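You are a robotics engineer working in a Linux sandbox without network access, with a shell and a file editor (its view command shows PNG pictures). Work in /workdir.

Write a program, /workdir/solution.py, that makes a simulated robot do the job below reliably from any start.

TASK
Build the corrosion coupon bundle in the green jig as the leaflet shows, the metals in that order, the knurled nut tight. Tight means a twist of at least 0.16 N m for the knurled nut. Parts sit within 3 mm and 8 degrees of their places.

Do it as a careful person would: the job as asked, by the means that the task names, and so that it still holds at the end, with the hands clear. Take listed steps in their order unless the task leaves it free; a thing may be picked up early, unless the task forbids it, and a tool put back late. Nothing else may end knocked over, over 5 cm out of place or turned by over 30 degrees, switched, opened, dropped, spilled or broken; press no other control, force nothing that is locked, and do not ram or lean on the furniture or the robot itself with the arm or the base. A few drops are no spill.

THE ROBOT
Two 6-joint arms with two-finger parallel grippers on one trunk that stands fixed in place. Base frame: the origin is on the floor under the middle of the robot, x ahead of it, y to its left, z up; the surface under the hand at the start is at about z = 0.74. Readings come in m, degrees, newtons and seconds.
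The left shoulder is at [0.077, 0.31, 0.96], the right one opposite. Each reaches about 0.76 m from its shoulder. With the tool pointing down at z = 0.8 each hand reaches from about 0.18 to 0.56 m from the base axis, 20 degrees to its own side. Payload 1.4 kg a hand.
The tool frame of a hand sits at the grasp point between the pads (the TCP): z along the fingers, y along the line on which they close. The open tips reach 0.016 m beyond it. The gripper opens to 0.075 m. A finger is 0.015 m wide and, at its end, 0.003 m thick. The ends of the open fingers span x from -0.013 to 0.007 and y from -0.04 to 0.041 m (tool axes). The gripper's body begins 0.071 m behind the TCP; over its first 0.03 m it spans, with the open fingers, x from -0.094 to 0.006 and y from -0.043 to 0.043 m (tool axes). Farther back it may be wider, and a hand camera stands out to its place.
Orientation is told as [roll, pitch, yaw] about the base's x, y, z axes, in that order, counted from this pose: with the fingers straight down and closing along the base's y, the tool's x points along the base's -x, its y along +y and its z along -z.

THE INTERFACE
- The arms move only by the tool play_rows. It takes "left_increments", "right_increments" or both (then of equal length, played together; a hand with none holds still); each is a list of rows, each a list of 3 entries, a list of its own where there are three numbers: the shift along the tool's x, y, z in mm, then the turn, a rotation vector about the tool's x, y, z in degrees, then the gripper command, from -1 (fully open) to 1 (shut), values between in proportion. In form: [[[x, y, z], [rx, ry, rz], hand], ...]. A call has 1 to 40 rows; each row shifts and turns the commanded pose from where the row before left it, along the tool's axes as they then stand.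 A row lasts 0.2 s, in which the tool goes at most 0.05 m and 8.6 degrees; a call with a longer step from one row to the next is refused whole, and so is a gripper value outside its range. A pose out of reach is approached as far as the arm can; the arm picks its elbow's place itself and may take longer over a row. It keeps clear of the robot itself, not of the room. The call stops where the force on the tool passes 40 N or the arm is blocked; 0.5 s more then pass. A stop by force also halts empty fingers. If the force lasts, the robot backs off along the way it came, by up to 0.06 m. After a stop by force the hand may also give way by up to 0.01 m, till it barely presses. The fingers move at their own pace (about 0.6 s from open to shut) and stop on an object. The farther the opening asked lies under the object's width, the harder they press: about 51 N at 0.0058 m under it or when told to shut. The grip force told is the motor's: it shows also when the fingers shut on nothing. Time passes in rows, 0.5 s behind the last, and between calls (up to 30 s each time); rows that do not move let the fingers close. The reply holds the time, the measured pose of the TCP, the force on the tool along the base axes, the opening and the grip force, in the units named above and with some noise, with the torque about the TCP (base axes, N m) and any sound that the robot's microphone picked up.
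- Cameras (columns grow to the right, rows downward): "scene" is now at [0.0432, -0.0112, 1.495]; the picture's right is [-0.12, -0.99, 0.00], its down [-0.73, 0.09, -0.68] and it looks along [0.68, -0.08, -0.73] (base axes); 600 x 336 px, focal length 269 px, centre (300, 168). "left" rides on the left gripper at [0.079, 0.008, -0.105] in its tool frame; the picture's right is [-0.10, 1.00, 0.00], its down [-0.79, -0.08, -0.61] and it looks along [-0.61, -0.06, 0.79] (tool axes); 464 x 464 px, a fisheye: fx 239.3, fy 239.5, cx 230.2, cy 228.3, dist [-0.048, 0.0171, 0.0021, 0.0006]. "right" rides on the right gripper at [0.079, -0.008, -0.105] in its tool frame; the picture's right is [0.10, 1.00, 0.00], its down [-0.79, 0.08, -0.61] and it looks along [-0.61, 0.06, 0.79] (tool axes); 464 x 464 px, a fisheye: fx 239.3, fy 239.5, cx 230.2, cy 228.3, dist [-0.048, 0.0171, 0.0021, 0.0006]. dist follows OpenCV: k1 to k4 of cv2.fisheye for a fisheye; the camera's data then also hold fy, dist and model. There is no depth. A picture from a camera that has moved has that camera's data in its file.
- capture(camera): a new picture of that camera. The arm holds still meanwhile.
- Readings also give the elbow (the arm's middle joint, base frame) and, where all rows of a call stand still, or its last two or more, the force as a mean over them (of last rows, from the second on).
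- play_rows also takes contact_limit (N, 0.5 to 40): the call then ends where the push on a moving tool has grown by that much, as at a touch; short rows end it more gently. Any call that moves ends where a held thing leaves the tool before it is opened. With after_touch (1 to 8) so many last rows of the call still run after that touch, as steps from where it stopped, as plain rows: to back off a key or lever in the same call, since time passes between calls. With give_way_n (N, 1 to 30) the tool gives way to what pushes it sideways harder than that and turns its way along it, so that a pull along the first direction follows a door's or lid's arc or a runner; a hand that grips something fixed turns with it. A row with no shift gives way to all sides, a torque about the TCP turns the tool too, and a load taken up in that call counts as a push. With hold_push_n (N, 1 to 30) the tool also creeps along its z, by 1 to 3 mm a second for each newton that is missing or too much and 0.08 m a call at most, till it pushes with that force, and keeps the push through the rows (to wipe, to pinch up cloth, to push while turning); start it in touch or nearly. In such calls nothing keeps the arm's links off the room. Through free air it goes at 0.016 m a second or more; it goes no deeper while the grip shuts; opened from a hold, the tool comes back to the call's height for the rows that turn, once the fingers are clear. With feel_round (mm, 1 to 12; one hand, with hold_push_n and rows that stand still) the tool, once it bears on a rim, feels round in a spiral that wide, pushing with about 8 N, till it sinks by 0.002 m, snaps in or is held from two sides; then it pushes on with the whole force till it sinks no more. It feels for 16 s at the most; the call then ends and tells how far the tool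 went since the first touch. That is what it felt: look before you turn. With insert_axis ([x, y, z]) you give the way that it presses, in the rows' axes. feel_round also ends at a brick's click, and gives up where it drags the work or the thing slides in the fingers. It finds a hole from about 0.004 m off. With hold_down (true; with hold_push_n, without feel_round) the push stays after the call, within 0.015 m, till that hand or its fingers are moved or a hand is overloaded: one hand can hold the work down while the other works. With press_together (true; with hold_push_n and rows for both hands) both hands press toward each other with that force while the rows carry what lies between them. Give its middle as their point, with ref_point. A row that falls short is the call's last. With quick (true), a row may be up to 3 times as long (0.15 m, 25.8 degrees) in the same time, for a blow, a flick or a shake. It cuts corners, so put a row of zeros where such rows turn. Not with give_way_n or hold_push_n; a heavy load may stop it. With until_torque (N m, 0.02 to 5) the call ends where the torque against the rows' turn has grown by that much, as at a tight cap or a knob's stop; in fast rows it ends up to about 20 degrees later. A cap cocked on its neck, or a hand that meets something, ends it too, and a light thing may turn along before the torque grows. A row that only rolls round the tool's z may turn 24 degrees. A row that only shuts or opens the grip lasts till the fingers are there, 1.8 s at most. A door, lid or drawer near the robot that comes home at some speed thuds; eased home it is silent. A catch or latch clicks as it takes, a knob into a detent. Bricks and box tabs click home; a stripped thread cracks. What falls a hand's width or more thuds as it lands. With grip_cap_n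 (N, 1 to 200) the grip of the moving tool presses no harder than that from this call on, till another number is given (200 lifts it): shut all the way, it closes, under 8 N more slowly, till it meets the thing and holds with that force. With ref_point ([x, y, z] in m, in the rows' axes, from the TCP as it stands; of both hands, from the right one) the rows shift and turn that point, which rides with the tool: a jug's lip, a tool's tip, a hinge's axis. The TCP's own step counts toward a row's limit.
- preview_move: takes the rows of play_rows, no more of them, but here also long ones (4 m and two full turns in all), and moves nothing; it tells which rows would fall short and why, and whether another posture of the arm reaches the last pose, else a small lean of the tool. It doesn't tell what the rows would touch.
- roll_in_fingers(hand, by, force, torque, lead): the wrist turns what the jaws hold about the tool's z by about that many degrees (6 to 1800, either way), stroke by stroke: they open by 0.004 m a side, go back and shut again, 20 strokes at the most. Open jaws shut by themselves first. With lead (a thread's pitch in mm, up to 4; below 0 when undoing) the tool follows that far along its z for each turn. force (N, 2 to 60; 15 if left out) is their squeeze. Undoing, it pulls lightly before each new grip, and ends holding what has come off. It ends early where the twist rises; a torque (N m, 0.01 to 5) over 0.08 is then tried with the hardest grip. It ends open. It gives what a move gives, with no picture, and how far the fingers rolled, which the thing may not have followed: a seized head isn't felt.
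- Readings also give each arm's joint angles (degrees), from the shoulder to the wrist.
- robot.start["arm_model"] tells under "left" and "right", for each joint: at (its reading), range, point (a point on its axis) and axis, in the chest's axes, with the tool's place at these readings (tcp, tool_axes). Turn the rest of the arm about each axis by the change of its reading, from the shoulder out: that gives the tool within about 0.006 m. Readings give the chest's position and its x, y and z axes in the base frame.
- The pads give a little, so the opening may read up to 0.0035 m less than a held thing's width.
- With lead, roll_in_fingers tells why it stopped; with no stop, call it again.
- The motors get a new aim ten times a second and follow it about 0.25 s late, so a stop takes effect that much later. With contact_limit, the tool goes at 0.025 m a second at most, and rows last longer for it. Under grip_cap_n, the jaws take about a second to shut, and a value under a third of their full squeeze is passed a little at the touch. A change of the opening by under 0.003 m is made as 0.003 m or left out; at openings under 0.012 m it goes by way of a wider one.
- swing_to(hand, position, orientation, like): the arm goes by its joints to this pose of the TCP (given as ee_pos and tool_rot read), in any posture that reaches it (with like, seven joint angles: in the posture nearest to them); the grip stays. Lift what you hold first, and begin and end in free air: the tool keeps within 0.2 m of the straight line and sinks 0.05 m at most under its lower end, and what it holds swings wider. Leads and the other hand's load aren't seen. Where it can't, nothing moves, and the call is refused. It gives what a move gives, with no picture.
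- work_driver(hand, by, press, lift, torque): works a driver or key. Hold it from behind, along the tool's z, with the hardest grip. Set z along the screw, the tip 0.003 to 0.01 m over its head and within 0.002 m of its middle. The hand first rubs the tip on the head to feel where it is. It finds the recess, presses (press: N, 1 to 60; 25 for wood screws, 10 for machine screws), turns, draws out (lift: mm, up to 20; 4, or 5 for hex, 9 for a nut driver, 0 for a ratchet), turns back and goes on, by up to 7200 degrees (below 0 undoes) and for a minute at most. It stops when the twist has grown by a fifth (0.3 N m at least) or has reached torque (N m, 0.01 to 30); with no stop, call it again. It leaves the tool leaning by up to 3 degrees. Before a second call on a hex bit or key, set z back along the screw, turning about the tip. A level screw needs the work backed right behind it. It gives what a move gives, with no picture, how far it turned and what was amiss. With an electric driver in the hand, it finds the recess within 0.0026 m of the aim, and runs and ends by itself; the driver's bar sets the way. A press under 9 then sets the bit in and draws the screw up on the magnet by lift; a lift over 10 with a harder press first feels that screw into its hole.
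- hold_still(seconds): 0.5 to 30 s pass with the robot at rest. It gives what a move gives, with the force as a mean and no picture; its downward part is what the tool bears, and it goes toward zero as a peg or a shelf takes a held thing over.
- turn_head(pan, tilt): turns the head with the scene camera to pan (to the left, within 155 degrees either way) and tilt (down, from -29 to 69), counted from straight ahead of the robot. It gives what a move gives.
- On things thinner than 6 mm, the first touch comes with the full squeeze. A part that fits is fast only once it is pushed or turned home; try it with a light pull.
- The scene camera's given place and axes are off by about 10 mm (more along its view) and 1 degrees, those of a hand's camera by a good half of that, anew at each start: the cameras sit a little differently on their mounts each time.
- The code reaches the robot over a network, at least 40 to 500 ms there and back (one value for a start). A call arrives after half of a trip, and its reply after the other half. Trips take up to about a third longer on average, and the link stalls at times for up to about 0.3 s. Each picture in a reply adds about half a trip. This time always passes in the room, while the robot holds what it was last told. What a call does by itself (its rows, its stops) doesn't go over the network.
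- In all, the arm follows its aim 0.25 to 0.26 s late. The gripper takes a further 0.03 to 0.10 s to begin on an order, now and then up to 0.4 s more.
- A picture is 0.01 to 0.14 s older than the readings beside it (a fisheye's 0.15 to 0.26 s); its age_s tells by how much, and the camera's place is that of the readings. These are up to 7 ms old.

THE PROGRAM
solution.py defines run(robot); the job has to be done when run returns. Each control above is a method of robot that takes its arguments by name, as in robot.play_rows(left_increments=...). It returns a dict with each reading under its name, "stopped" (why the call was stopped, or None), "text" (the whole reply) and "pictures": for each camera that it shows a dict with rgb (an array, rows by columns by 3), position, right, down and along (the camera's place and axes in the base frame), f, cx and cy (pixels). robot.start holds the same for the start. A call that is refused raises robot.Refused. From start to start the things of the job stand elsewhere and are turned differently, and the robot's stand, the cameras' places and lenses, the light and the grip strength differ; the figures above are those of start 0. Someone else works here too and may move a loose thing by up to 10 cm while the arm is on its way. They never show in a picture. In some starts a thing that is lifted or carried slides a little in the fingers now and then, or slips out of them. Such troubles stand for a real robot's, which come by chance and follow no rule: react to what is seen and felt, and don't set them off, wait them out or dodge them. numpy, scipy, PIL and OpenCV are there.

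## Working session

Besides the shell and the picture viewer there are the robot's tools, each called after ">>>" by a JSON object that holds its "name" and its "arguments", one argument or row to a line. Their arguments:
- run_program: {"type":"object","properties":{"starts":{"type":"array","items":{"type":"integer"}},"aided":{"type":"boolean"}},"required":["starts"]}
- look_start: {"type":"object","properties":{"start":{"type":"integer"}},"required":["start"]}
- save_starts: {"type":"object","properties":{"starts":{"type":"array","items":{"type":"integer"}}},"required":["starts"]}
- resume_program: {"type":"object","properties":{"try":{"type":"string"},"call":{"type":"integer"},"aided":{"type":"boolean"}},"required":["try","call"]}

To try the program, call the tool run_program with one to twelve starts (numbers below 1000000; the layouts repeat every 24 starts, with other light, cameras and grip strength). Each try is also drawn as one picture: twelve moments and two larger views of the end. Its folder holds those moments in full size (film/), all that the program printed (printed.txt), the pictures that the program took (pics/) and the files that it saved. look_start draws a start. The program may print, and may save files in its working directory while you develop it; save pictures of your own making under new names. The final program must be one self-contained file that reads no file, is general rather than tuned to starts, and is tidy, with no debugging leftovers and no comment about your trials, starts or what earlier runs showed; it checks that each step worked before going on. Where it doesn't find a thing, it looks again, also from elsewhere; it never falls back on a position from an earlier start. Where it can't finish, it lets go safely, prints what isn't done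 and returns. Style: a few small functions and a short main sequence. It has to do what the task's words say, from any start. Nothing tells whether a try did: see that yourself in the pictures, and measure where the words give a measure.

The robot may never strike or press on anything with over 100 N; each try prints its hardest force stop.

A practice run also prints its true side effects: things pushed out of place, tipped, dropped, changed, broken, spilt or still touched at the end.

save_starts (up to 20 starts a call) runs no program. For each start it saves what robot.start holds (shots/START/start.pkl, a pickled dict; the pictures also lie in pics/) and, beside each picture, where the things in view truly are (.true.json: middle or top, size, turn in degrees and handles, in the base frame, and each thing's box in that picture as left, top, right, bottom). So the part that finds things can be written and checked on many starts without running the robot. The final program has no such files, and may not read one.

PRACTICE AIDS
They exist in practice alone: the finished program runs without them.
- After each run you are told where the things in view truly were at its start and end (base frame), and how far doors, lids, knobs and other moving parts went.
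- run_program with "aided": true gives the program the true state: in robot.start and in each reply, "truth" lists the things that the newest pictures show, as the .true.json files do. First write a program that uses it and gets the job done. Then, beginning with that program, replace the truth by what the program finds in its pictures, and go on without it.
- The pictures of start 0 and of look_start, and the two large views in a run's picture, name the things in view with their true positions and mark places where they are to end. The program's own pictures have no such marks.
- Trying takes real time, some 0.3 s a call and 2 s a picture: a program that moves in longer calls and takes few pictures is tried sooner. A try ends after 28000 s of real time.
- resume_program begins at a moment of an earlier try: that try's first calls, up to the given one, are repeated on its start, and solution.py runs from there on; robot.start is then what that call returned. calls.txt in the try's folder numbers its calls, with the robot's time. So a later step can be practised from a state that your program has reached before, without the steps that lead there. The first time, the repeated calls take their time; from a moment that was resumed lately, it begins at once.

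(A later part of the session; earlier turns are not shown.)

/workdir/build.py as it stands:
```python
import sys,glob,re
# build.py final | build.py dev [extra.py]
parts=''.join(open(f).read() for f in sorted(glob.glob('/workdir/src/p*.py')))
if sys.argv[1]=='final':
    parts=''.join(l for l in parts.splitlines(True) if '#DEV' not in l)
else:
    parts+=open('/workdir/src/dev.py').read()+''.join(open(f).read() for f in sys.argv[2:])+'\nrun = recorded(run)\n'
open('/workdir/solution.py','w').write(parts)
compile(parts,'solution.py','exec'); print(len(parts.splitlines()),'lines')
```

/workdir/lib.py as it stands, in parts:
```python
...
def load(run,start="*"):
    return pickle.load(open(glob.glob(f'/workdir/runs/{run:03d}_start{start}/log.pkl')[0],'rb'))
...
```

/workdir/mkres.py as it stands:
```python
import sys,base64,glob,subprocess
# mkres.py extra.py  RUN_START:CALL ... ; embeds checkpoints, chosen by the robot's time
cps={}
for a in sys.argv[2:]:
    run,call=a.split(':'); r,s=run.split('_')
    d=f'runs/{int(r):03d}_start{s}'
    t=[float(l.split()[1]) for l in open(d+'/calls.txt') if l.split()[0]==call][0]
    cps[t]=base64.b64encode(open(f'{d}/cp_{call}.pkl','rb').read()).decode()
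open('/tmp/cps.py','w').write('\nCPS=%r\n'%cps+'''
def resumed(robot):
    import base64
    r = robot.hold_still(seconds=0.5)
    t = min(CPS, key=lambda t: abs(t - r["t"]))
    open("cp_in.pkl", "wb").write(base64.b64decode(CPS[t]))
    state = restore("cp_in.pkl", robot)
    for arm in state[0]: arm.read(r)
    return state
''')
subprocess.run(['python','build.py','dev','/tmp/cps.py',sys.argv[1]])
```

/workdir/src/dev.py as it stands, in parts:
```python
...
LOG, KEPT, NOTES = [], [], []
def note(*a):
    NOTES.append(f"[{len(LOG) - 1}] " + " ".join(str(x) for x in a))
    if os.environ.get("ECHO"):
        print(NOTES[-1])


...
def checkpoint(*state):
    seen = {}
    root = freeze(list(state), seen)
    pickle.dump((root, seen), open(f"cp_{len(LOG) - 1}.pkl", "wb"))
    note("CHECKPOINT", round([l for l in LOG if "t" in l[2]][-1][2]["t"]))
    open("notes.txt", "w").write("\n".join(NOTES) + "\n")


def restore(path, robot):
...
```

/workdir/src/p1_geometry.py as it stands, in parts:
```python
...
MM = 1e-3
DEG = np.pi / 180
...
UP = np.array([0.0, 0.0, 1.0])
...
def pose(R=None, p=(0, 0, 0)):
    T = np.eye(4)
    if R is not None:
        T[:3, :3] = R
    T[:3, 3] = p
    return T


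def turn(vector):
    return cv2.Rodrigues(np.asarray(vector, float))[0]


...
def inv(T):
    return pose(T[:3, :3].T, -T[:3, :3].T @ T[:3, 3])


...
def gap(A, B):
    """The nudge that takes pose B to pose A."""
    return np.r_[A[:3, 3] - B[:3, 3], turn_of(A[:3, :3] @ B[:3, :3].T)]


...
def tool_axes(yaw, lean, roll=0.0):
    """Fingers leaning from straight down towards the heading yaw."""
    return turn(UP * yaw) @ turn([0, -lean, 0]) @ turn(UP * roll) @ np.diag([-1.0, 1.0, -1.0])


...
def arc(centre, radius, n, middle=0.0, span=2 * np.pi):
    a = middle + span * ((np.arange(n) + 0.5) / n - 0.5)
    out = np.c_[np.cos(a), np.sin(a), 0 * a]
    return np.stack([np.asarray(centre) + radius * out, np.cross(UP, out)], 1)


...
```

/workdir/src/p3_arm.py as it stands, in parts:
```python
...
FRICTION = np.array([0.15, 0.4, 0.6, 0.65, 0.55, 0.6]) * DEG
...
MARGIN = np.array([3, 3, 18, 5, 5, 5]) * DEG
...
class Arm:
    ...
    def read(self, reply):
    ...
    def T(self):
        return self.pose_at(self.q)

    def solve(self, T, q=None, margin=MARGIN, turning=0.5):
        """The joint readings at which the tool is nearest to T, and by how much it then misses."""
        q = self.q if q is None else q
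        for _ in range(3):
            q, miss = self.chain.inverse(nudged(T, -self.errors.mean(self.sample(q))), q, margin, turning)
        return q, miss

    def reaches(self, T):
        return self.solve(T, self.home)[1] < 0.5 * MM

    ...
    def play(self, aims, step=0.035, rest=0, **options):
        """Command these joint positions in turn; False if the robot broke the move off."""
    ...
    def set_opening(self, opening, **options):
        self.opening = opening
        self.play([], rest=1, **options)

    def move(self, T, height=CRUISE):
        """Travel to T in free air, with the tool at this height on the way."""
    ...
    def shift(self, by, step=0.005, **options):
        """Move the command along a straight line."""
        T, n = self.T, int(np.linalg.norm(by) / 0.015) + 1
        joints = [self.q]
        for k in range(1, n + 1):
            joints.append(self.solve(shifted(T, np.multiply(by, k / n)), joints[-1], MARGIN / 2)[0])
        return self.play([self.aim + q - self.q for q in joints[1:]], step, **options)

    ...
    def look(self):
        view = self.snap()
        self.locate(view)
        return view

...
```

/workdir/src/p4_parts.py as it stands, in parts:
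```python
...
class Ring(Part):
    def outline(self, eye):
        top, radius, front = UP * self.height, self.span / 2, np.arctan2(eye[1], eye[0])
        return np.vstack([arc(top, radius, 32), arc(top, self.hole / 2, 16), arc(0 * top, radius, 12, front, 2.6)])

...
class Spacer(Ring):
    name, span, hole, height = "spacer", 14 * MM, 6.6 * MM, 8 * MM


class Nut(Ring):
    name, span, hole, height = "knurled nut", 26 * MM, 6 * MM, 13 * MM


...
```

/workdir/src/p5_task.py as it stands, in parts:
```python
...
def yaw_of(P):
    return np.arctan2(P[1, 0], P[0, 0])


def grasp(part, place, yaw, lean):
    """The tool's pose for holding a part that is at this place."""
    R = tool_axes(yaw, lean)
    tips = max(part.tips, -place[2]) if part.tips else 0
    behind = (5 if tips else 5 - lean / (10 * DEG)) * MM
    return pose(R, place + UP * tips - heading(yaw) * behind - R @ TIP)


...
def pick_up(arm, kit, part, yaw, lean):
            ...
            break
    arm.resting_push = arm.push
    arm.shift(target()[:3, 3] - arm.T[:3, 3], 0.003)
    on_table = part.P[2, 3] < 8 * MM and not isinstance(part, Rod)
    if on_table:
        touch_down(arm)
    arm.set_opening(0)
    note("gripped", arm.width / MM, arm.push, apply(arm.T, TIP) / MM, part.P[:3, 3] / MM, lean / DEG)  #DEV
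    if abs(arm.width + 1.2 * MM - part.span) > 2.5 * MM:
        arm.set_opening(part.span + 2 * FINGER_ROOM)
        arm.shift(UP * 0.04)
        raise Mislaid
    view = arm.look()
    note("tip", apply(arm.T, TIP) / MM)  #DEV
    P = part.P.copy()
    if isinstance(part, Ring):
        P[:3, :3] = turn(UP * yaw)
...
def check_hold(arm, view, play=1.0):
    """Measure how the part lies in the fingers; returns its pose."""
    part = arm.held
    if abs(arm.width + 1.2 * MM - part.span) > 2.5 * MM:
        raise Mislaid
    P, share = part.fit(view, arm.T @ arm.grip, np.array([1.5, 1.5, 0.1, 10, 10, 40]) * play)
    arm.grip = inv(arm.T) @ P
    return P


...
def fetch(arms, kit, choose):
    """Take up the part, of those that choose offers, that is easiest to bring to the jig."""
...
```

```bash
cd /workdir && python - <<'E'
s=open('src/p4_parts.py').read()
s=s.replace('''        top, radius, front = UP * self.height, self.span / 2, np.arctan2(eye[1], eye[0])
        return np.vstack([arc(top, radius, 32), arc(top, self.hole / 2, 16), arc(0 * top, radius, 12, front, 2.6)])''','''        top, radius, front = UP * self.height, self.span / 2, np.arctan2(eye[1], eye[0])
        return np.vstack([arc(top, radius, 32), arc(top, self.hole / 2, 16), arc(UP * self.collar, radius, 12, front, 2.6)])''')
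s=s.replace('name, span, hole, height = "spacer", 14 * MM, 6.6 * MM, 8 * MM','name, span, hole, height, collar = "spacer", 14 * MM, 6.6 * MM, 8 * MM, 0.0')
s=s.replace('name, span, hole, height = "knurled nut", 26 * MM, 6 * MM, 13 * MM','name, span, hole, height, collar = "knurled nut", 26 * MM, 6.1 * MM, 13 * MM, 4 * MM')
open('src/p4_parts.py','w').write(s)
s=open('src/p5_task.py').read()
s=s.replace("np.array([1.5, 1.5, 0.1, 10, 10, 40]) * play)","np.array([1.5, 0.15, 0.1, 10, 10, 40] if isinstance(part, Ring) else [0.15, 1.5, 0.1, 10, 10, 20]) * play)")
s=s.replace("abs(arm.width + 1.2 * MM - part.span) > 2.5 * MM","abs(arm.width + 1.5 * MM - part.span) > 2.5 * MM")
open('src/p5_task.py','w').write(s)
E
cat > ncommon.py <<'E'

def truth(arm, tag):
    v = arm.look()
    tr = LOG[-1][2].get("truth") or []
    note("   TRUTH", tag, [(x["name"][:5], x["centre"], x["yaw"], x.get("tilt")) for x in tr if x["name"] in ("knurled nut", "tie rod") or (x["name"] == "end plate" and x["centre"][2] > 0.8)])
    return v

def sense(arm, tag, T=None):
    r = arm.reply
    note(tag, "yaw", round(yaw_of(arm.T @ pose(tool_axes(0, 0))) / DEG, 1), "err", None if T is None else gap(arm.T @ arm.grip, T @ arm.grip) / MM, "F", r[arm.side + "_contact_force"], "M", r[arm.side + "_moment"], "w", r[arm.side + "_width"], r[arm.side + "_grasp_force"], r["stopped"], "t", r["t"])
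    if "sound" in r["text"] or "hear" in r["text"]: note([l for l in r["text"].splitlines() if "sound" in l or "hear" in l])

class Stroke:
    def __init__(self, arm, first, last):
        self.arm = arm
        self.turns = np.linspace(first + (first - last) / 8, last, 19)
        self.knots = [2, 6, 10, 14, 18]
        self.lags = np.zeros((5, 6))
        self.count = np.zeros(5)

    def hand(self, k, z):
        return pose(turn(UP * self.turns[k]), UP * z) @ inv(self.arm.grip)

    def plan(self, z):
        joints = [self.arm.solve(self.hand(0, z), self.arm.home, MARGIN / 2)[0]]
        for k in range(1, 19):
            joints.append(self.arm.solve(self.hand(k, z), joints[-1], MARGIN / 2)[0])
        self.joints = np.array(joints)
        ways = np.gradient(self.joints, axis=0)
        lags = np.array([np.interp(range(19), self.knots, lag) for lag in self.lags.T]).T
        return self.joints + np.clip(ways / (0.3 * DEG), -1, 1) * FRICTION - lags

    def go(self, n, z, learn=True, **options):
        aims = self.plan(z)
        ks = list(range(self.knots[n - 1] + 1, self.knots[n] + 1)) if n else list(range(self.at, -1, -1)) + [1, 2]
        if not n:
            aims[3:] = self.joints[3:] - (aims[3:] - self.joints[3:])
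        done = self.arm.play(list(aims[ks]), 0.02, **options)
        self.at = self.knots[n]
        if learn and done:
            self.count[n] += 1
            self.lags[n] += (self.arm.q - self.joints[self.at]) / min(self.count[n], 3)
        sense(self.arm, f"knot{n}", self.hand(self.at, z))
        return done
E
cat > n2.py <<'E'

def run(robot):
    arms, kit, steps, step = resumed(robot)
    arm, yaw = fetch(arms, kit, lambda: [p for p in kit.loose if isinstance(p, Nut)])
    lean = np.arccos(-arm.T[2, 2])
    ok = [y * DEG for y in range(-180, 180, 5) if arm.reaches(grasp(arm.held, UP * 0.105, y * DEG, lean))]
    mid = (min(ok) + max(ok)) / 2
    note("range", np.degrees([lean, min(ok), max(ok)]))
    half = min(56 * DEG, (max(ok) - min(ok)) / 2)
    S = Stroke(arm, mid + half, mid - half)
    arm.move(S.hand(2, 0.12))
    check_hold(arm, arm.look())
    S.at = 2
    for rep in range(3):
        for n in range(5):
            S.go(n, 0.112)
            if rep == 0:
                check_hold(arm, truth(arm, "air"))
    checkpoint(arms, kit, S.lags, mid, half, lean)
    S.go(0, 0.112)
    for z in (0.106, 0.103, 0.101, 0.099, 0.098, 0.097):
        S.go(0, z, False) if z == 0.106 else arm.shift(S.hand(2, z)[:3, 3] - arm.T[:3, 3], 0.002)
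        sense(arm, "down", S.hand(2, 0.102)); truth(arm, "down")
        if arm.push > 4: break
    checkpoint(arms, kit, S.lags, mid, half, lean)
    for n in range(1, 5):
        S.go(n, 0.097, False); truth(arm, "turned")
    arm.set_opening(0.036)
    sense(arm, "opened"); truth(arm, "opened")
    checkpoint(arms, kit, S.lags, mid, half, lean)
    for k in range(4):
        S.go(0, 0.101); truth(arm, "back")
        arm.set_opening(0, grip_cap_n=15)
        sense(arm, "shut")
        for n in range(1, 5):
            S.go(n, 0.099, False)
        truth(arm, "turned")
        arm.set_opening(0.036)
    sense(arm, "opened"); truth(arm, "opened")
    checkpoint(arms, kit, S.lags, mid, half, lean)
E
cat ncommon.py n2.py > /tmp/n.py; python mkres.py /tmp/n.py 13_8:480
```

```text
1326 lines
```

>>> {"name": "resume_program", "arguments": {
  "try": "013_start8",
  "call": 480,
  "aided": true
}}

```text
start 8: the program ran to its end; ended at 991 s after 94 calls; force stops 0; side effects: none; picture: runs/015_start8/film.png
truly, at the start (base frame, m): tie rod middle [0.511, -0.275, 0.79], turned -90.0 degrees; end plate middle [0.511, -0.335, 0.766], turned 0.0 degrees; spacer middle [0.438, -0.217, 0.744], turned 75.0 degrees; copper coupon middle [0.511, 0.085, 0.766], turned 0.0 degrees; spacer middle [0.398, -0.221, 0.744], turned 120.0 degrees; lead coupon middle [0.511, -0.031, 0.766], turned 0.0 degrees; brass coupon middle [0.511, 0.201, 0.766], turned 0.0 degrees; iron coupon middle [0.511, 0.027, 0.766], turned 0.0 degrees; aluminium coupon middle [0.511, 0.143, 0.766], turned 0.0 degrees; end plate middle [0.511, -0.393, 0.766], turned 0.0 degrees; knurled nut middle [0.47, -0.595, 0.746], turned -3.0 degrees
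truly, at the end (base frame, m): end plate middle [0.505, -0.15, 0.762], turned 89.0 degrees; copper coupon middle [0.505, -0.15, 0.773], turned 89.0 degrees; lead coupon middle [0.505, -0.15, 0.784], turned -90.0 degrees; brass coupon middle [0.505, -0.15, 0.795], turned 90.0 degrees; iron coupon middle [0.505, -0.15, 0.806], turned -90.0 degrees; aluminium coupon middle [0.505, -0.15, 0.817], turned 90.0 degrees; end plate middle [0.505, -0.149, 0.828], turned 91.0 degrees; knurled nut middle [0.505, -0.15, 0.841], turned -106.0 degrees; leaflet middle [0.832, 0.119, 0.873], turned -95.0 degrees
calls 95 real s 466 cpu 6
```

```bash
cd /workdir; grep -v "locate\|fit " runs/015_start8/notes.txt | cut -c1-220
```

```text
[1] PLAN knurled nut [ -34.3 -445.1    0.1] right 13 [ 12. -30.  15.]
[5] hover [ 3.5  5.  -4.6  0.4 -1.  -2.4]
[7] hover [ 0.2 -0.  -2.3  9.  -1.5  1.4]
[10] gripped 23.4 6.3 [ -39.5 -443.3   -0.2] [ -36.9 -444.     0.1] 12.0
[11] tip [ -39.5 -443.3   -0.2]
[12] range [ 12. -95. 130.]
[15] knot0 yaw 73.8 err [ 2.9  0.7 -1.2  3.9 -8.   3.5] F [0.7, 0.2, -1.2] M [0.01, 0.04, 0.04] w 0.0232 50.6 None t 886.9
[16]    TRUTH air [('tie r', [0.505, -0.15, 0.795], -90.0, 0), ('end p', [0.505, -0.149, 0.828], 90.0, 0), ('knurl', [0.507, -0.149, 0.857], 98.0, 1)]
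[17] knot1 yaw 46.7 err [ 2.7  1.1 -1.6  5.1 -7.5 19.3] F [7.2, 2.4, 1.4] M [0.04, 0.05, 0.05] w 0.0232 51.0 None t 888.6
[18]    TRUTH air [('tie r', [0.505, -0.15, 0.795], -90.0, 0), ('end p', [0.505, -0.149, 0.828], 90.0, 0), ('knurl', [0.507, -0.147, 0.856], 71.0, 1)]
[19] knot2 yaw 18.2 err [ 1.8  0.3 -2.1  4.4 -0.3 13.6] F [-1.4, 0.4, -2.1] M [0.0, -0.01, 0.08] w 0.0232 51.7 None t 890.4
[20]    TRUTH air [('tie r', [0.505, -0.15, 0.795], -90.0, 0), ('end p', [0.505, -0.149, 0.828], 90.0, 0), ('knurl', [0.507, -0.148, 0.854], 42.0, 1)]
[21] knot3 yaw -9.8 err [  5.4   2.2   2.9   7.3 -16.1  14.2] F [1.0, -0.6, -0.5] M [0.04, -0.04, 0.04] w 0.0232 51.0 None t 892.2
[22]    TRUTH air [('tie r', [0.505, -0.15, 0.795], -90.0, 0), ('end p', [0.505, -0.149, 0.828], 90.0, 0), ('knurl', [0.51, -0.148, 0.861], 14.0, 2)]
[23] knot4 yaw -38.0 err [  4.8   1.8   1.7   7.  -16.6  12.9] F [-4.9, -0.6, -0.8] M [0.05, -0.04, 0.06] w 0.0232 50.9 None t 894.0
[24]    TRUTH air [('tie r', [0.505, -0.15, 0.795], -90.0, 0), ('end p', [0.505, -0.149, 0.828], 90.0, 0), ('knurl', [0.51, -0.149, 0.86], -15.0, 2)]
[25] knot0 yaw 72.7 err [ -1.2  -1.5  -0.5  -5.5   1.9 -13.2] F [5.8, 1.1, -1.2] M [0.02, 0.04, 0.04] w 0.0232 50.7 None t 899.0
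[26] knot1 yaw 44.7 err [ -1.4   0.2  -0.7   1.6   0.1 -14.5] F [6.8, 2.8, 0.3] M [0.04, 0.03, 0.03] w 0.0232 51.3 None t 900.6
[27] knot2 yaw 17.7 err [ 0.1  0.5 -1.1 -0.5 -0.8  2.3] F [1.4, 1.0, -1.1] M [0.05, 0.01, 0.08] w 0.0232 51.2 None t 902.0
[28] knot3 yaw -10.4 err [ 0.2 -0.5 -0.7  0.1  0.7  1.3] F [-3.9, -1.9, -1.3] M [0.04, -0.06, 0.03] w 0.0232 50.6 None t 903.4
[29] knot4 yaw -39.0 err [-0.7 -0.5 -1.3 -2.2  6.1 -9.6] F [-7.2, -2.9, -1.7] M [0.05, 0.0, 0.04] w 0.0232 51.3 None t 905.0
[30] knot0 yaw 74.0 err [-0.3 -0.3 -0.6 -1.8 -0.1  9. ] F [6.6, 2.0, -0.2] M [0.04, 0.07, 0.03] w 0.0232 51.1 None t 909.8
[31] knot1 yaw 45.9 err [ 0.7 -1.1  0.6 -1.3 -0.1  5.9] F [5.6, 2.6, -1.0] M [0.04, 0.04, 0.04] w 0.0232 51.4 None t 911.3
[32] knot2 yaw 17.7 err [  2.3  -0.1   1.9   0.8 -10.8   1.9] F [-3.3, -1.5, -1.9] M [0.06, -0.06, 0.06] w 0.0232 50.9 None t 912.7
[33] knot3 yaw -10.5 err [-0.2 -0.1  0.7 -0.1 -1.   0.6] F [-4.9, -2.1, -0.4] M [0.04, -0.01, 0.03] w 0.0232 50.9 None t 914.2
[34] knot4 yaw -38.2 err [ 1.   0.  -0.5  0.2 -3.7  5.7] F [1.0, 0.1, 0.0] M [0.03, 0.01, 0.09] w 0.0232 51.1 None t 915.6
[34] CHECKPOINT 916
[35] knot0 yaw 74.0 err [ 0.1 -0.2  1.  -0.2 -0.3  7.6] F [6.3, 2.2, 0.4] M [-0.01, 0.06, 0.02] w 0.0232 50.5 None t 920.5
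[36] knot0 yaw 73.9 err [-1.   0.1 -0.1  0.   1.4  7.5] F [7.1, 1.2, 0.4] M [0.01, 0.06, 0.06] w 0.0232 51.0 None t 922.1
[36] down yaw 73.9 err [-1.   0.1  3.9  0.   1.4  7.5] F [7.1, 1.2, 0.4] M [0.01, 0.06, 0.06] w 0.0232 51.0 None t 922.1
[37]    TRUTH down [('tie r', [0.505, -0.15, 0.795], -90.0, 0), ('end p', [0.505, -0.149, 0.828], 90.0, 0), ('knurl', [0.504, -0.148, 0.851], 98.0, 1)]
[38] down yaw 74.4 err [  1.4   0.7   2.3  -0.7 -11.3  12.4] F [3.6, 1.3, 0.5] M [0.07, 0.05, 0.04] w 0.0232 51.0 None t 923.2
[39]    TRUTH down [('tie r', [0.505, -0.15, 0.795], -90.0, 0), ('end p', [0.505, -0.149, 0.828], 90.0, 0), ('knurl', [0.506, -0.148, 0.85], 97.0, 1)]
[40] down yaw 73.5 err [ 0.3 -0.5 -1.3  5.1 -5.3 -0.7] F [4.1, 2.0, -0.3] M [0.01, 0.04, 0.01] w 0.0232 51.1 None t 924.3
[41]    TRUTH down [('end p', [0.505, -0.149, 0.828], 90.0, 0), ('knurl', [0.505, -0.149, 0.846], 97.0, 1)]
[42] down yaw 73.4 err [-0.2  0.1 -3.3  7.  -5.1 -3. ] F [4.9, 1.5, 0.2] M [0.04, 0.05, 0.0] w 0.0232 50.8 None t 925.3
[43]    TRUTH down [('end p', [0.505, -0.149, 0.828], 90.0, 0), ('knurl', [0.505, -0.15, 0.845], 97.0, 1)]
[44] down yaw 73.2 err [-0.1 -0.1 -3.7  7.1 -4.4 -6.5] F [-2.9, -0.9, -1.1] M [0.04, 0.03, 0.05] w 0.0232 51.3 None t 926.2
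[45]    TRUTH down [('end p', [0.505, -0.149, 0.828], 90.0, 0), ('knurl', [0.505, -0.15, 0.845], 97.0, 1)]
[46] down yaw 73.1 err [-0.   0.1 -4.3  6.9 -5.9 -8.6] F [3.9, 1.4, -0.4] M [0.01, 0.03, 0.03] w 0.0232 51.2 None t 927.1
[47]    TRUTH down [('end p', [0.505, -0.149, 0.828], 90.0, 0), ('knurl', [0.505, -0.149, 0.844], 97.0, 1)]
[47] CHECKPOINT 927
[48] knot1 yaw 45.9 err [-1.2 -0.5  0.2 -0.   0.5  6. ] F [6.4, 1.7, 0.4] M [0.04, 0.12, 0.07] w 0.0232 51.2 None t 928.9
[49]    TRUTH turned [('end p', [0.505, -0.15, 0.828], 89.0, 0), ('knurl', [0.504, -0.15, 0.843], 69.0, 0)]
[50] knot2 yaw 17.7 err [-0.6 -0.5  0.8 -3.5 -0.4  2.7] F [6.7, 2.1, 0.0] M [-0.01, 0.07, 0.06] w 0.0232 50.7 None t 930.7
[51]    TRUTH turned [('end p', [0.504, -0.15, 0.828], 90.0, 0), ('knurl', [0.504, -0.15, 0.842], 40.0, 1)]
[52] knot3 yaw -10.5 err [-0.3 -0.1 -1.   0.7 -2.9  0.7] F [5.9, 0.6, 3.3] M [0.01, -0.02, 0.06] w 0.0232 50.9 None t 932.4
[53]    TRUTH turned [('end p', [0.504, -0.15, 0.828], 90.0, 1), ('knurl', [0.504, -0.15, 0.842], 12.0, 1)]
[54] knot4 yaw -38.3 err [-0.3  0.3 -0.7  3.6  0.4  3.9] F [-7.3, -1.8, -3.1] M [0.02, 0.05, 0.06] w 0.0232 50.5 None t 934.0
[55]    TRUTH turned [('end p', [0.505, -0.15, 0.828], 90.0, 0), ('knurl', [0.504, -0.15, 0.842], -17.0, 0)]
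[56] opened yaw -39.9 err None F [-4.2, -0.9, -0.7] M [0.04, -0.04, 0.06] w 0.0363 0.0 None t 935.3
[57]    TRUTH opened [('end p', [0.505, -0.15, 0.828], 90.0, 0), ('knurl', [0.505, -0.15, 0.842], -17.0, 0)]
[57] CHECKPOINT 935
[58] knot0 yaw 73.3 err [-0.1 -0.6  0.9  5.  -2.5 -4.4] F [5.5, 1.4, 0.8] M [0.01, 0.03, 0.0] w 0.0363 0.0 None t 940.4
[59]    TRUTH back [('end p', [0.505, -0.15, 0.828], 90.0, 0), ('knurl', [0.505, -0.15, 0.842], -17.0, 0)]
[60] shut yaw 72.9 err None F [-1.7, 0.1, -0.5] M [0.01, 0.03, 0.03] w 0.0253 13.8 None t 942.1
[61] knot1 yaw 45.9 err [ 0.  -0.4  2.6  0.3 -3.8  5.6] F [6.2, 2.1, 3.3] M [0.02, 0.0, 0.07] w 0.0253 13.5 None t 943.8
[62] knot2 yaw 17.7 err [ 0.7  0.4  2.  -4.1 -7.5  2.2] F [-2.4, -0.6, -0.4] M [0.02, 0.02, 0.06] w 0.0253 13.2 None t 945.2
[63] knot3 yaw -11.1 err [  1.7  -0.5   0.9  -0.7 -11.2  -9.7] F [-6.3, -1.9, 1.0] M [0.04, -0.07, 0.11] w 0.0253 13.5 None t 946.7
[64] knot4 yaw -38.2 err [ 1.5 -0.5  0.8 -1.1 -7.3  6.5] F [-4.1, -1.9, 1.2] M [0.0, -0.04, 0.07] w 0.0253 13.3 None t 948.2
[65]    TRUTH turned [('end p', [0.505, -0.15, 0.828], 90.0, 0), ('knurl', [0.505, -0.15, 0.842], -128.0, 0)]
[67] knot0 yaw 73.5 err [-0.3 -0.9  0.1  2.4  0.2  0.8] F [4.9, 0.7, -0.2] M [0.02, 0.04, 0.02] w 0.0363 0.0 None t 954.2
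[68]    TRUTH back [('end p', [0.505, -0.15, 0.828], 90.0, 0), ('knurl', [0.505, -0.15, 0.842], -127.0, 0)]
[69] shut yaw 73.3 err None F [1.3, 0.2, 0.1] M [0.06, 0.06, 0.06] w 0.0236 11.0 None t 955.9
[70] knot1 yaw 44.6 err [  0.3  -0.3   2.   -1.7  -4.8 -17.1] F [7.1, 1.8, 3.5] M [0.0, 0.02, 0.1] w 0.0236 10.5 None t 957.7
[71] knot2 yaw 17.7 err [ 0.8 -0.9  1.7  0.3 -9.1  2. ] F [7.0, 2.6, 3.6] M [-0.05, 0.03, 0.11] w 0.0236 10.8 None t 959.1
[72] knot3 yaw -10.5 err [  1.7  -1.1   1.   -0.3 -11.4   0.9] F [5.0, 1.5, 6.4] M [-0.01, -0.04, 0.07] w 0.0236 11.1 None t 960.6
[73] knot4 yaw -38.2 err [  1.7  -1.    0.9  -3.2 -10.    6.1] F [-5.9, -1.4, 0.2] M [-0.02, -0.06, 0.05] w 0.0236 10.1 None t 962.0
[74]    TRUTH turned [('end p', [0.505, -0.15, 0.828], 90.0, 0), ('knurl', [0.505, -0.15, 0.842], 118.0, 0)]
[76] knot0 yaw 73.2 err [-0.5  0.   1.6  4.1 -1.7 -6.1] F [4.0, 0.4, 0.8] M [-0.03, 0.02, 0.04] w 0.0355 0.1 None t 968.0
[77]    TRUTH back [('end p', [0.505, -0.15, 0.828], 91.0, 0), ('knurl', [0.505, -0.15, 0.842], 118.0, 0)]
[78] shut yaw 72.9 err None F [6.8, 1.2, 3.3] M [0.0, 0.06, 0.04] w 0.0253 14.8 None t 969.5
[79] knot1 yaw 45.8 err [ 0.  -0.9  3.4 -2.5 -6.4  2.9] F [5.9, 2.5, 5.0] M [0.03, 0.05, 0.05] w 0.0253 14.2 None t 971.1
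[80] knot2 yaw 17.6 err [ 0.4 -0.4  2.5 -2.1 -9.6  1.2] F [5.8, 1.4, 6.1] M [-0.02, 0.0, 0.07] w 0.0253 14.0 None t 972.5
[81] knot3 yaw -10.5 err [  1.   -0.6   0.8  -0.9 -10.8   0.1] F [3.3, 1.7, 5.0] M [0.01, -0.04, 0.04] w 0.0253 14.3 None t 974.0
[82] knot4 yaw -38.3 err [ 0.8  0.   0.5 -1.5 -1.3  2.9] F [-6.3, -1.6, 0.0] M [0.07, -0.03, 0.08] w 0.0249 12.8 None t 975.5
[83]    TRUTH turned [('end p', [0.505, -0.149, 0.828], 90.0, 0), ('knurl', [0.505, -0.15, 0.841], 15.0, 0)]
[85] knot0 yaw 73.2 err [ 0.3  0.1  1.4  1.  -1.2 -6.3] F [2.5, 1.2, 0.6] M [0.01, 0.07, 0.02] w 0.0357 0.1 None t 981.4
[86]    TRUTH back [('end p', [0.505, -0.15, 0.828], 90.0, 0), ('knurl', [0.505, -0.15, 0.841], 15.0, 0)]
[87] shut yaw 72.1 err None F [-4.3, -1.2, -0.1] M [0.03, -0.04, 0.04] w 0.0249 11.6 None t 983.1
[88] knot1 yaw 44.5 err [  0.6  -0.5   1.5  -1.9  -4.4 -18.3] F [6.5, 2.4, 3.0] M [-0.01, 0.09, 0.08] w 0.0236 12.8 None t 985.1
[89] knot2 yaw 17.8 err [  0.7  -0.3   1.1  -1.7 -10.6   4.4] F [7.0, 2.9, 3.1] M [0.0, 0.09, 0.1] w 0.0236 12.9 None t 986.5
[90] knot3 yaw -10.5 err [  1.6  -1.1   0.5  -1.2 -10.   -0.5] F [-6.7, -2.8, 0.1] M [0.0, -0.04, 0.1] w 0.0236 12.4 None t 987.9
[91] knot4 yaw -38.1 err [ 1.3 -0.9  0.3 -5.7 -8.   6.1] F [-5.4, -3.0, 0.9] M [0.04, 0.02, 0.09] w 0.0236 12.6 None t 989.4
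[92]    TRUTH turned [('end p', [0.504, -0.149, 0.828], 91.0, 1), ('knurl', [0.504, -0.15, 0.841], -106.0, 1)]
[93] opened yaw -39.4 err None F [0.8, 0.4, 0.7] M [-0.03, -0.01, 0.01] w 0.0365 0.1 None t 990.5
[94]    TRUTH opened [('end p', [0.505, -0.149, 0.828], 91.0, 0), ('knurl', [0.505, -0.15, 0.841], -106.0, 0)]
[94] CHECKPOINT 990
```

```bash
cd /workdir && head -3 runs/015_start8/calls.txt; tail -2 runs/015_start8/calls.txt; cat > mkres.py <<'E'
import sys,base64,glob,subprocess,pickle
# mkres.py extra.py  RUN_START:CALL ... ; embeds checkpoints, chosen by the robot's time
cps={}
for a in sys.argv[2:]:
    run,call=a.split(':'); r,s=run.split('_')
    d=f'runs/{int(r):03d}_start{s}'
    log=pickle.load(open(d+'/log.pkl','rb'))[0]
    t=[l[2]['t'] for l in log[:int(call)+1] if 't' in l[2]][-1]
    cps[t]=base64.b64encode(open(f'{d}/cp_{call}.pkl','rb').read()).decode()
open('/tmp/cps.py','w').write('\nCPS=%r\n'%cps+'''
def resumed(robot):
    import base64
    r = robot.hold_still(seconds=0.5)
    t = min(CPS, key=lambda t: abs(t - r["t"]))
    open("cp_in.pkl", "wb").write(base64.b64decode(CPS[t]))
    state = restore("cp_in.pkl", robot)
    for arm in state[0]: arm.read(r)
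    return state
''')
subprocess.run(['python','build.py','dev','/tmp/cps.py',sys.argv[1]])
E
cat > n3.py <<'E'

def run(robot):
    arms, kit, lags, mid, half, lean = resumed(robot)
    arm = arms[1]
    S = Stroke(arm, mid + half, mid - half); S.lags = lags; S.count += 3; S.at = 18
    z = 0.0955
    tight = 0
    for k in range(30):
        S.go(0, z)
        arm.set_opening(0, grip_cap_n=15 if tight < 2 else [25, 35, 200][tight - 2])
        sense(arm, "shut")
        ms = []
        for n in range(1, 5):
            S.go(n, z - 0.0003 * n / 4, False)
            ms.append(arm.reply["right_moment"][2])
        if max(ms) > 0.2:
            tight += 1
            note(arm.reply["text"][-300:])
            note(robot.hold_still(seconds=1)["right_moment"])
        arm.set_opening(0.036)
        if k % 4 == 3 or tight:
            truth(arm, "opened")
            checkpoint(arms, kit, S.lags, mid, half, lean)
        if tight > 4: break
E
cat ncommon.py n3.py > /tmp/n.py; python mkres.py /tmp/n.py 15_8:94
```

```text
1 2.2 s play_rows
2 4.4 s play_rows
3 7.6 s play_rows
573 990.5 s play_rows
574 990.6 s capture
1310 lines
```

>>> {"name": "resume_program", "arguments": {
  "try": "015_start8",
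  "call": 574,
  "aided": true
}}

```text
start 8: the program ran to its end; ended at 1288 s after 163 calls; force stops 0; side effects: cb nut is still touched; picture: runs/016_start8/film.png
truly, at the start (base frame, m): tie rod middle [0.511, -0.275, 0.79], turned -90.0 degrees; end plate middle [0.511, -0.335, 0.766], turned 0.0 degrees; spacer middle [0.438, -0.217, 0.744], turned 75.0 degrees; copper coupon middle [0.511, 0.085, 0.766], turned 0.0 degrees; spacer middle [0.398, -0.221, 0.744], turned 120.0 degrees; lead coupon middle [0.511, -0.031, 0.766], turned 0.0 degrees; brass coupon middle [0.511, 0.201, 0.766], turned 0.0 degrees; iron coupon middle [0.511, 0.027, 0.766], turned 0.0 degrees; aluminium coupon middle [0.511, 0.143, 0.766], turned 0.0 degrees; end plate middle [0.511, -0.393, 0.766], turned 0.0 degrees; knurled nut middle [0.47, -0.595, 0.746], turned -3.0 degrees
truly, at the end (base frame, m): end plate middle [0.504, -0.151, 0.763], turned 95.0 degrees; copper coupon middle [0.503, -0.151, 0.774], turned 96.0 degrees; lead coupon middle [0.502, -0.152, 0.785], turned -81.0 degrees; brass coupon middle [0.5, -0.152, 0.796], turned 104.0 degrees; iron coupon middle [0.5, -0.153, 0.807], turned -74.0 degrees; aluminium coupon middle [0.497, -0.154, 0.818], turned 129.0 degrees; end plate middle [0.497, -0.154, 0.829], turned 148.0 degrees; knurled nut middle [0.495, -0.155, 0.837], turned 91.0 degrees; leaflet middle [0.832, 0.119, 0.873], turned -95.0 degrees
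calls 164 real s 2261 cpu 9
```

```bash
cd /workdir; grep -v "locate\|fit " runs/016_start8/notes.txt | cut -c1-200 | sed 's/ err \[\([^]]*\)\]/ [\1]/; s/  */ /g' | awk 'NR<14 || /TRUTH/ || /knot4/' | head -60; echo; grep -v "locate\|fit " runs/016_start8/notes.txt | grep -v "^right\|^left\|^chest\|^head" | tail -52 | cut -c1-200
```

```text
[2] knot0 yaw 73.8 [ 1.5 0.5 -0. 1.8 -0.7 5.1] F [2.3, 0.7, -0.6] M [0.01, 0.04, 0.03] w 0.0365 0.0 None t 996.5
[3] shut yaw 72.6 err None F [-2.9, -1.3, -0.2] M [0.02, -0.02, 0.04] w 0.0253 11.3 None t 998.1
[4] knot1 yaw 45.1 [ 0.5 -0.5 -0.5 -1.7 -4.1 -7.6] F [0.5, 1.0, 0.1] M [-0.03, 0.05, 0.07] w 0.0253 11.1 None t 999.8
[5] knot2 yaw 17.7 [ 1.3 -0.9 -1.1 -2.1 -8.8 2.8] F [-3.4, -0.9, -0.6] M [-0.02, -0.01, 0.06] w 0.0253 11.1 None t 1001.2
[6] knot3 yaw -10.4 [ 2.1 -1.1 -1.5 -5. -7.5 0.7] F [-6.4, -1.9, -0.2] M [0.06, -0.03, 0.06] w 0.0253 11.4 None t 1002.7
[7] knot4 yaw -38.0 [ 1.9 -1.6 -1.5 -2.3 -2. 7.7] F [-6.2, -2.1, 1.2] M [0.06, -0.05, 0.06] w 0.0253 11.1 None t 1004.1
[9] knot0 yaw 72.8 [ 1.4 -0.1 0.4 4. -3.3 -12.3] F [4.4, 1.8, 0.9] M [-0.01, 0.05, 0.01] w 0.0363 0.0 None t 1010.1
[10] shut yaw 72.2 err None F [3.3, 0.9, -0.4] M [0.0, 0.03, 0.03] w 0.0236 10.3 None t 1011.9
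[11] knot1 yaw 46.1 [-0. -0.6 -0.1 -5.4 0.2 9.7] F [5.4, 1.4, 0.2] M [0.01, 0.07, 0.08] w 0.0236 10.4 None t 1013.4
[12] knot2 yaw 17.8 [ 0.1 -1.2 -0.8 -0.7 -8.6 4.5] F [6.4, 1.8, 1.6] M [0.0, 0.06, 0.09] w 0.0236 10.3 None t 1014.8
[13] knot3 yaw -10.3 [ 0.9 -1.3 -1.3 -0.3 -8.6 3. ] F [-6.4, -0.7, 0.5] M [0.02, 0.01, 0.07] w 0.0236 10.6 None t 1016.2
[14] knot4 yaw -38.3 [ 0.9 -1. -1.2 0.4 -1.7 3.6] F [-6.3, -1.4, 1.3] M [0.03, 0.0, 0.06] w 0.0236 9.9 None t 1017.7
[16] knot0 yaw 73.8 [-0.9 -1.2 -3.6 -3.8 4.1 5.7] F [8.1, 1.9, -0.2] M [0.02, 0.09, 0.09] w 0.0355 0.1 None t 1023.5
[21] knot4 yaw -38.3 [ 0.4 -0.5 -3.3 1.5 -0.4 3.8] F [1.4, -0.5, -0.4] M [0.03, -0.02, 0.04] w 0.0255 9.5 None t 1030.9
[28] knot4 yaw -38.3 [ 1.8 -1.3 -0.4 -1.6 -6.9 3.9] F [-7.0, -1.2, 2.1] M [0.01, 0.0, 0.02] w 0.0234 13.3 None t 1044.4
[30] TRUTH opened [('end p', [0.505, -0.15, 0.828], 89.0, 0), ('knurl', [0.505, -0.15, 0.84], 164.0, 0)]
[36] knot4 yaw -38.1 [ 1.6 -1.2 -2. -2.7 -8. 7.9] F [-6.8, -3.0, 0.1] M [0.02, 0.02, 0.04] w 0.0253 13.7 None t 1058.1
[43] knot4 yaw -38.2 [ 1.4 -1.3 -2.4 1.6 -5.1 6.7] F [-6.4, -2.1, 0.1] M [0.09, -0.03, 0.08] w 0.0236 10.2 None t 1071.4
[50] knot4 yaw -39.1 [ 1.2 -1.3 -2.4 2. -11.3 -8.2] F [-4.9, -1.2, -0.2] M [0.03, -0.05, 0.1] w 0.0253 13.5 None t 1084.5
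[57] knot4 yaw -38.1 [ 1.2 -1.3 -4. 2.4 -1.3 6.7] F [-5.2, -2.0, -0.2] M [0.04, 0.0, 0.07] w 0.0238 9.3 None t 1097.7
[59] TRUTH opened [('end p', [0.504, -0.151, 0.828], 92.0, 1), ('knurl', [0.505, -0.15, 0.839], 73.0, 0)]
[65] knot4 yaw -38.2 [ 1.8 -1.4 -1.5 1.1 -8.2 5.8] F [-5.9, -2.0, 2.6] M [0.02, -0.04, 0.05] w 0.0253 13.7 None t 1111.4
[72] knot4 yaw -38.3 [ 2. -1.4 -2.8 0.7 -5.9 4.9] F [-6.5, -2.5, -0.2] M [0.06, -0.08, 0.1] w 0.0238 9.7 None t 1124.7
[79] knot4 yaw -38.1 [ 1.3 -1.1 -2.6 4.2 -6.7 7.7] F [-6.5, -2.3, 0.8] M [-0.01, -0.06, 0.03] w 0.0251 14.0 None t 1138.1
[86] knot4 yaw -38.2 [ 1.9 -1.6 -3. 1.9 -7. 5.5] F [-6.2, -2.6, -0.2] M [0.02, 0.0, 0.05] w 0.0236 9.3 None t 1151.3
[88] TRUTH opened [('end p', [0.505, -0.15, 0.828], 91.0, 0), ('knurl', [0.505, -0.15, 0.837], -17.0, 0)]
[94] knot4 yaw -38.5 [ 2. -2.1 -3.1 -2. -9.1 0.4] F [-6.7, -2.4, 0.7] M [0.03, -0.02, 0.06] w 0.0234 13.6 None t 1165.2
[101] knot4 yaw -38.2 [ 1.7 -1.5 -2.1 1.2 -10.1 6.1] F [-6.3, -1.9, 1.2] M [0.03, -0.03, 0.05] w 0.0253 13.9 None t 1178.4
[108] knot4 yaw -39.1 [ 5.2 -3.8 0.7 -16.1 -22. -10.4] F [-5.1, -2.5, -0.3] M [0.02, -0.01, 0.02] w 0.0 0.0 None t 1193.2
[111] TRUTH opened [('end p', [0.501, -0.148, 0.828], 105.0, 3), ('knurl', [0.501, -0.148, 0.837], 106.0, 3)]
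[117] knot4 yaw -39.5 [ 5.8 1. 2.1 5.6 -19.2 -13.4] F [-5.1, -0.7, 1.0] M [0.02, 0.01, 0.04] w 0.0 38.9 None t 1210.1
[119] TRUTH opened [('end p', [0.497, -0.154, 0.829], 129.0, 6), ('knurl', [0.497, -0.155, 0.837], 106.0, 6)]
[125] knot4 yaw -39.1 [ 6.1 0.7 0.8 3.5 -23.5 -6.4] F [-1.4, -0.9, 0.4] M [0.08, -0.05, 0.05] w 0.0 25.4 None t 1224.8
[127] TRUTH opened [('end p', [0.498, -0.155, 0.829], 135.0, 6), ('knurl', [0.497, -0.156, 0.837], 106.0, 6)]
[133] knot4 yaw -38.3 [-1.4 -0.2 -0.5 2.5 2.7 3.1] F [-4.1, -0.5, 0.3] M [0.03, 0.0, 0.21] w 0.0251 17.9 None t 1238.2
[136] TRUTH opened [('end p', [0.504, -0.149, 0.828], 124.0, 0), ('knurl', [0.504, -0.15, 0.837], 94.0, 1)]
[142] knot4 yaw -37.4 [-1.4 -0.3 -0.2 1.4 5.3 18.5] F [-4.8, -2.2, -1.5] M [0.08, 0.07, 0.4] w 0.0234 25.1 None t 1254.4
[145] TRUTH opened [('end p', [0.504, -0.149, 0.828], 122.0, 0), ('knurl', [0.505, -0.149, 0.837], 87.0, 1)]
[151] knot4 yaw -38.6 [ 6.3 -3.3 1.4 -14.8 -24.8 -1.7] F [-2.5, -2.9, 1.6] M [0.02, -0.03, -0.01] w 0.0 39.0 None t 1270.7
[154] TRUTH opened [('end p', [0.499, -0.15, 0.828], 147.0, 4), ('knurl', [0.5, -0.15, 0.837], 91.0, 4)]
[160] knot4 yaw -36.8 [ 6. -0.3 1.4 0.2 -25.7 33.9] F [-2.9, -1.6, 1.8] M [0.03, -0.03, 0.04] w 0.0 39.8 None t 1285.6
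[163] TRUTH opened [('end p', [0.497, -0.154, 0.829], 148.0, 7), ('knurl', [0.495, -0.155, 0.837], 91.0, 7)]

[119] CHECKPOINT 1211
[120] knot0 yaw 74.2 err [ -2.7   0.9   3.7 -17.4   7.9  11.8] F [2.9, 0.6, 1.0] M [0.0, 0.04, 0.03] w 0.0359 0.0 None t 1216.3
[121] shut yaw 72.8 err None F [7.3, 2.6, 1.7] M [-0.01, 0.02, 0.04] w 0.0241 11.7 None t 1217.8
[122] knot1 yaw 44.6 err [  4.5   3.2   1.1   8.1 -18.5 -16.9] F [8.0, 2.7, 0.4] M [0.02, -0.01, 0.02] w 0.0101 0.8 None t 1220.0
[123] broken off t: 1221.1
[123] knot2 yaw 44.4 err [  3.2   6.7   1.1  22.  -17.5 471. ] F [0.5, 1.3, 0.2] M [-0.03, -0.01, 0.0] w 0.0 25.7 stopped in row 1 (right hand): the held thing left the tool; the commanded pose is now
[124] knot3 yaw -10.9 err [  6.4   2.6   0.6   9.4 -25.   -3.5] F [-4.9, -1.4, -1.1] M [0.08, -0.03, 0.05] w 0.0 25.6 None t 1223.3
[125] knot4 yaw -39.1 err [  6.1   0.7   0.8   3.5 -23.5  -6.4] F [-1.4, -0.9, 0.4] M [0.08, -0.05, 0.05] w 0.0 25.4 None t 1224.8
[127]    TRUTH opened [('end p', [0.498, -0.155, 0.829], 135.0, 6), ('knurl', [0.497, -0.156, 0.837], 106.0, 6)]
[127] CHECKPOINT 1226
[128] knot0 yaw 73.8 err [ -1.4  -1.6   2.3 -13.    4.9   5.3] F [2.5, 0.3, 0.8] M [0.04, 0.01, 0.08] w 0.0359 0.0 None t 1230.7
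[129] shut yaw 72.4 err None F [-7.6, -2.2, 0.2] M [0.06, -0.04, 0.04] w 0.0245 13.3 None t 1232.3
[130] knot1 yaw 46.0 err [ -2.3  -3.    0.3 -12.8   7.1   8.2] F [-6.0, -1.7, 0.3] M [0.03, 0.03, 0.05] w 0.0251 14.4 None t 1233.7
[131] knot2 yaw 19.2 err [ -2.6  -2.2   0.5 -11.1   7.6  27.6] F [3.8, 1.8, -0.1] M [0.01, 0.01, 0.26] w 0.0239 15.1 None t 1235.2
[132] knot3 yaw -10.3 err [-2.4 -1.  -0.6  3.9  5.4  3.8] F [0.1, 0.7, 1.9] M [0.05, -0.01, 0.07] w 0.0251 13.1 None t 1236.6
[133] knot4 yaw -38.3 err [-1.4 -0.2 -0.5  2.5  2.7  3.1] F [-4.1, -0.5, 0.3] M [0.03, 0.0, 0.21] w 0.0251 17.9 None t 1238.2
[133] 17.9
[134] [0.05, -0.03, 0.19]
[136]    TRUTH opened [('end p', [0.504, -0.149, 0.828], 124.0, 0), ('knurl', [0.504, -0.15, 0.837], 94.0, 1)]
[136] CHECKPOINT 1241
[137] knot0 yaw 73.8 err [ 0.2 -2.4  1.4 -3.9  0.1  5.2] F [2.0, 0.8, 1.4] M [0.02, 0.03, 0.03] w 0.0359 0.1 None t 1245.8
[138] shut yaw 72.4 err None F [5.7, 1.3, 2.5] M [-0.01, 0.02, 0.04] w 0.0234 24.5 None t 1247.2
[139] knot1 yaw 47.9 err [ -1.8  -2.8   1.1 -12.7   6.   41.4] F [-6.9, -1.2, -0.4] M [0.01, 0.05, 0.38] w 0.0241 28.9 None t 1248.6
[140] knot2 yaw 17.0 err [ -3.2  -1.9   0.1  -9.4  11.  -10.8] F [7.6, 3.3, 1.6] M [0.07, 0.09, 0.16] w 0.0234 25.5 None t 1250.5
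[141] knot3 yaw -11.0 err [-4.2 -0.4 -0.6  1.3 12.5 -8.9] F [3.3, 2.9, 3.6] M [0.03, -0.04, 0.18] w 0.0251 25.5 None t 1252.5
[142] knot4 yaw -37.4 err [-1.4 -0.3 -0.2  1.4  5.3 18.5] F [-4.8, -2.2, -1.5] M [0.08, 0.07, 0.4] w 0.0234 25.1 None t 1254.4
[142] 5.1
[143] [0.0, 0.07, 0.4]
[145]    TRUTH opened [('end p', [0.504, -0.149, 0.828], 122.0, 0), ('knurl', [0.505, -0.149, 0.837], 87.0, 1)]
[145] CHECKPOINT 1257
[146] knot0 yaw 73.7 err [ 1.  -1.5  0.6 -2.5 -2.   3.1] F [3.4, 0.2, 0.3] M [0.04, 0.0, 0.02] w 0.0365 0.0 None t 1262.0
[147] shut yaw 72.1 err None F [2.9, 1.5, 1.7] M [0.03, 0.01, 0.0] w 0.0232 29.3 None t 1263.7
[148] knot1 yaw 48.5 err [-0.5 -0.7 -0.  -9.  -0.2 50.4] F [-0.7, 1.1, -2.6] M [0.06, 0.12, 0.49] w 0.0238 33.9 None t 1265.1
[149] broken off t: 1267.7
[149] knot2 yaw 16.4 err [  9.1  -1.5   1.3  -5.  -40.7 -24.1] F [0.3, 0.7, -0.2] M [0.01, 0.04, -0.01] w 0.0 39.1 stopped in row 4 (right hand): the held thing left the tool; the commanded pose is no
[150] knot3 yaw -10.9 err [  7.1  -1.5   0.8  -5.2 -30.1  -6.5] F [-3.3, -2.1, 0.2] M [0.01, -0.04, 0.02] w 0.0 38.9 None t 1269.3
[151] knot4 yaw -38.6 err [  6.3  -3.3   1.4 -14.8 -24.8  -1.7] F [-2.5, -2.9, 1.6] M [0.02, -0.03, -0.01] w 0.0 39.0 None t 1270.7
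[151] 9.0
[152] [0.03, -0.05, 0.04]
[154]    TRUTH opened [('end p', [0.499, -0.15, 0.828], 147.0, 4), ('knurl', [0.5, -0.15, 0.837], 91.0, 4)]
[154] CHECKPOINT 1273
[155] knot0 yaw 74.0 err [-2.9  2.9  1.7 -0.2  6.6 10.2] F [-2.2, -0.5, 0.1] M [0.04, 0.04, 0.04] w 0.0359 0.0 None t 1278.3
[156] shut yaw 72.8 err None F [6.1, 2.4, 5.3] M [-0.02, 0.01, 0.03] w 0.0232 51.3 None t 1279.3
[157] knot1 yaw 48.3 err [ 1.2  2.1  1.5  7.  -9.3 47.8] F [5.9, 3.4, 2.3] M [-0.01, 0.01, 0.39] w 0.0232 50.9 None t 1280.9
[158] broken off t: 1282.2
[158] knot2 yaw 34.8 err [  5.7   5.8   0.7  18.  -26.5 303.6] F [-2.7, -1.0, -1.4] M [0.0, 0.0, -0.04] w 0.0 39.6 stopped in row 3 (right hand): the held thing left the tool; the commanded pose is no
[159] knot3 yaw -8.8 err [  6.6   1.3  -0.3   5.6 -30.3  32.5] F [7.2, 2.8, 2.6] M [0.07, -0.02, 0.02] w 0.0 39.6 None t 1284.2
[160] knot4 yaw -36.8 err [  6.   -0.3   1.4   0.2 -25.7  33.9] F [-2.9, -1.6, 1.8] M [0.03, -0.03, 0.04] w 0.0 39.8 None t 1285.6
[160] 39.8
[161] [0.06, -0.04, 0.03]
[163]    TRUTH opened [('end p', [0.497, -0.154, 0.829], 148.0, 7), ('knurl', [0.495, -0.155, 0.837], 91.0, 7)]
[163] CHECKPOINT 1288
```

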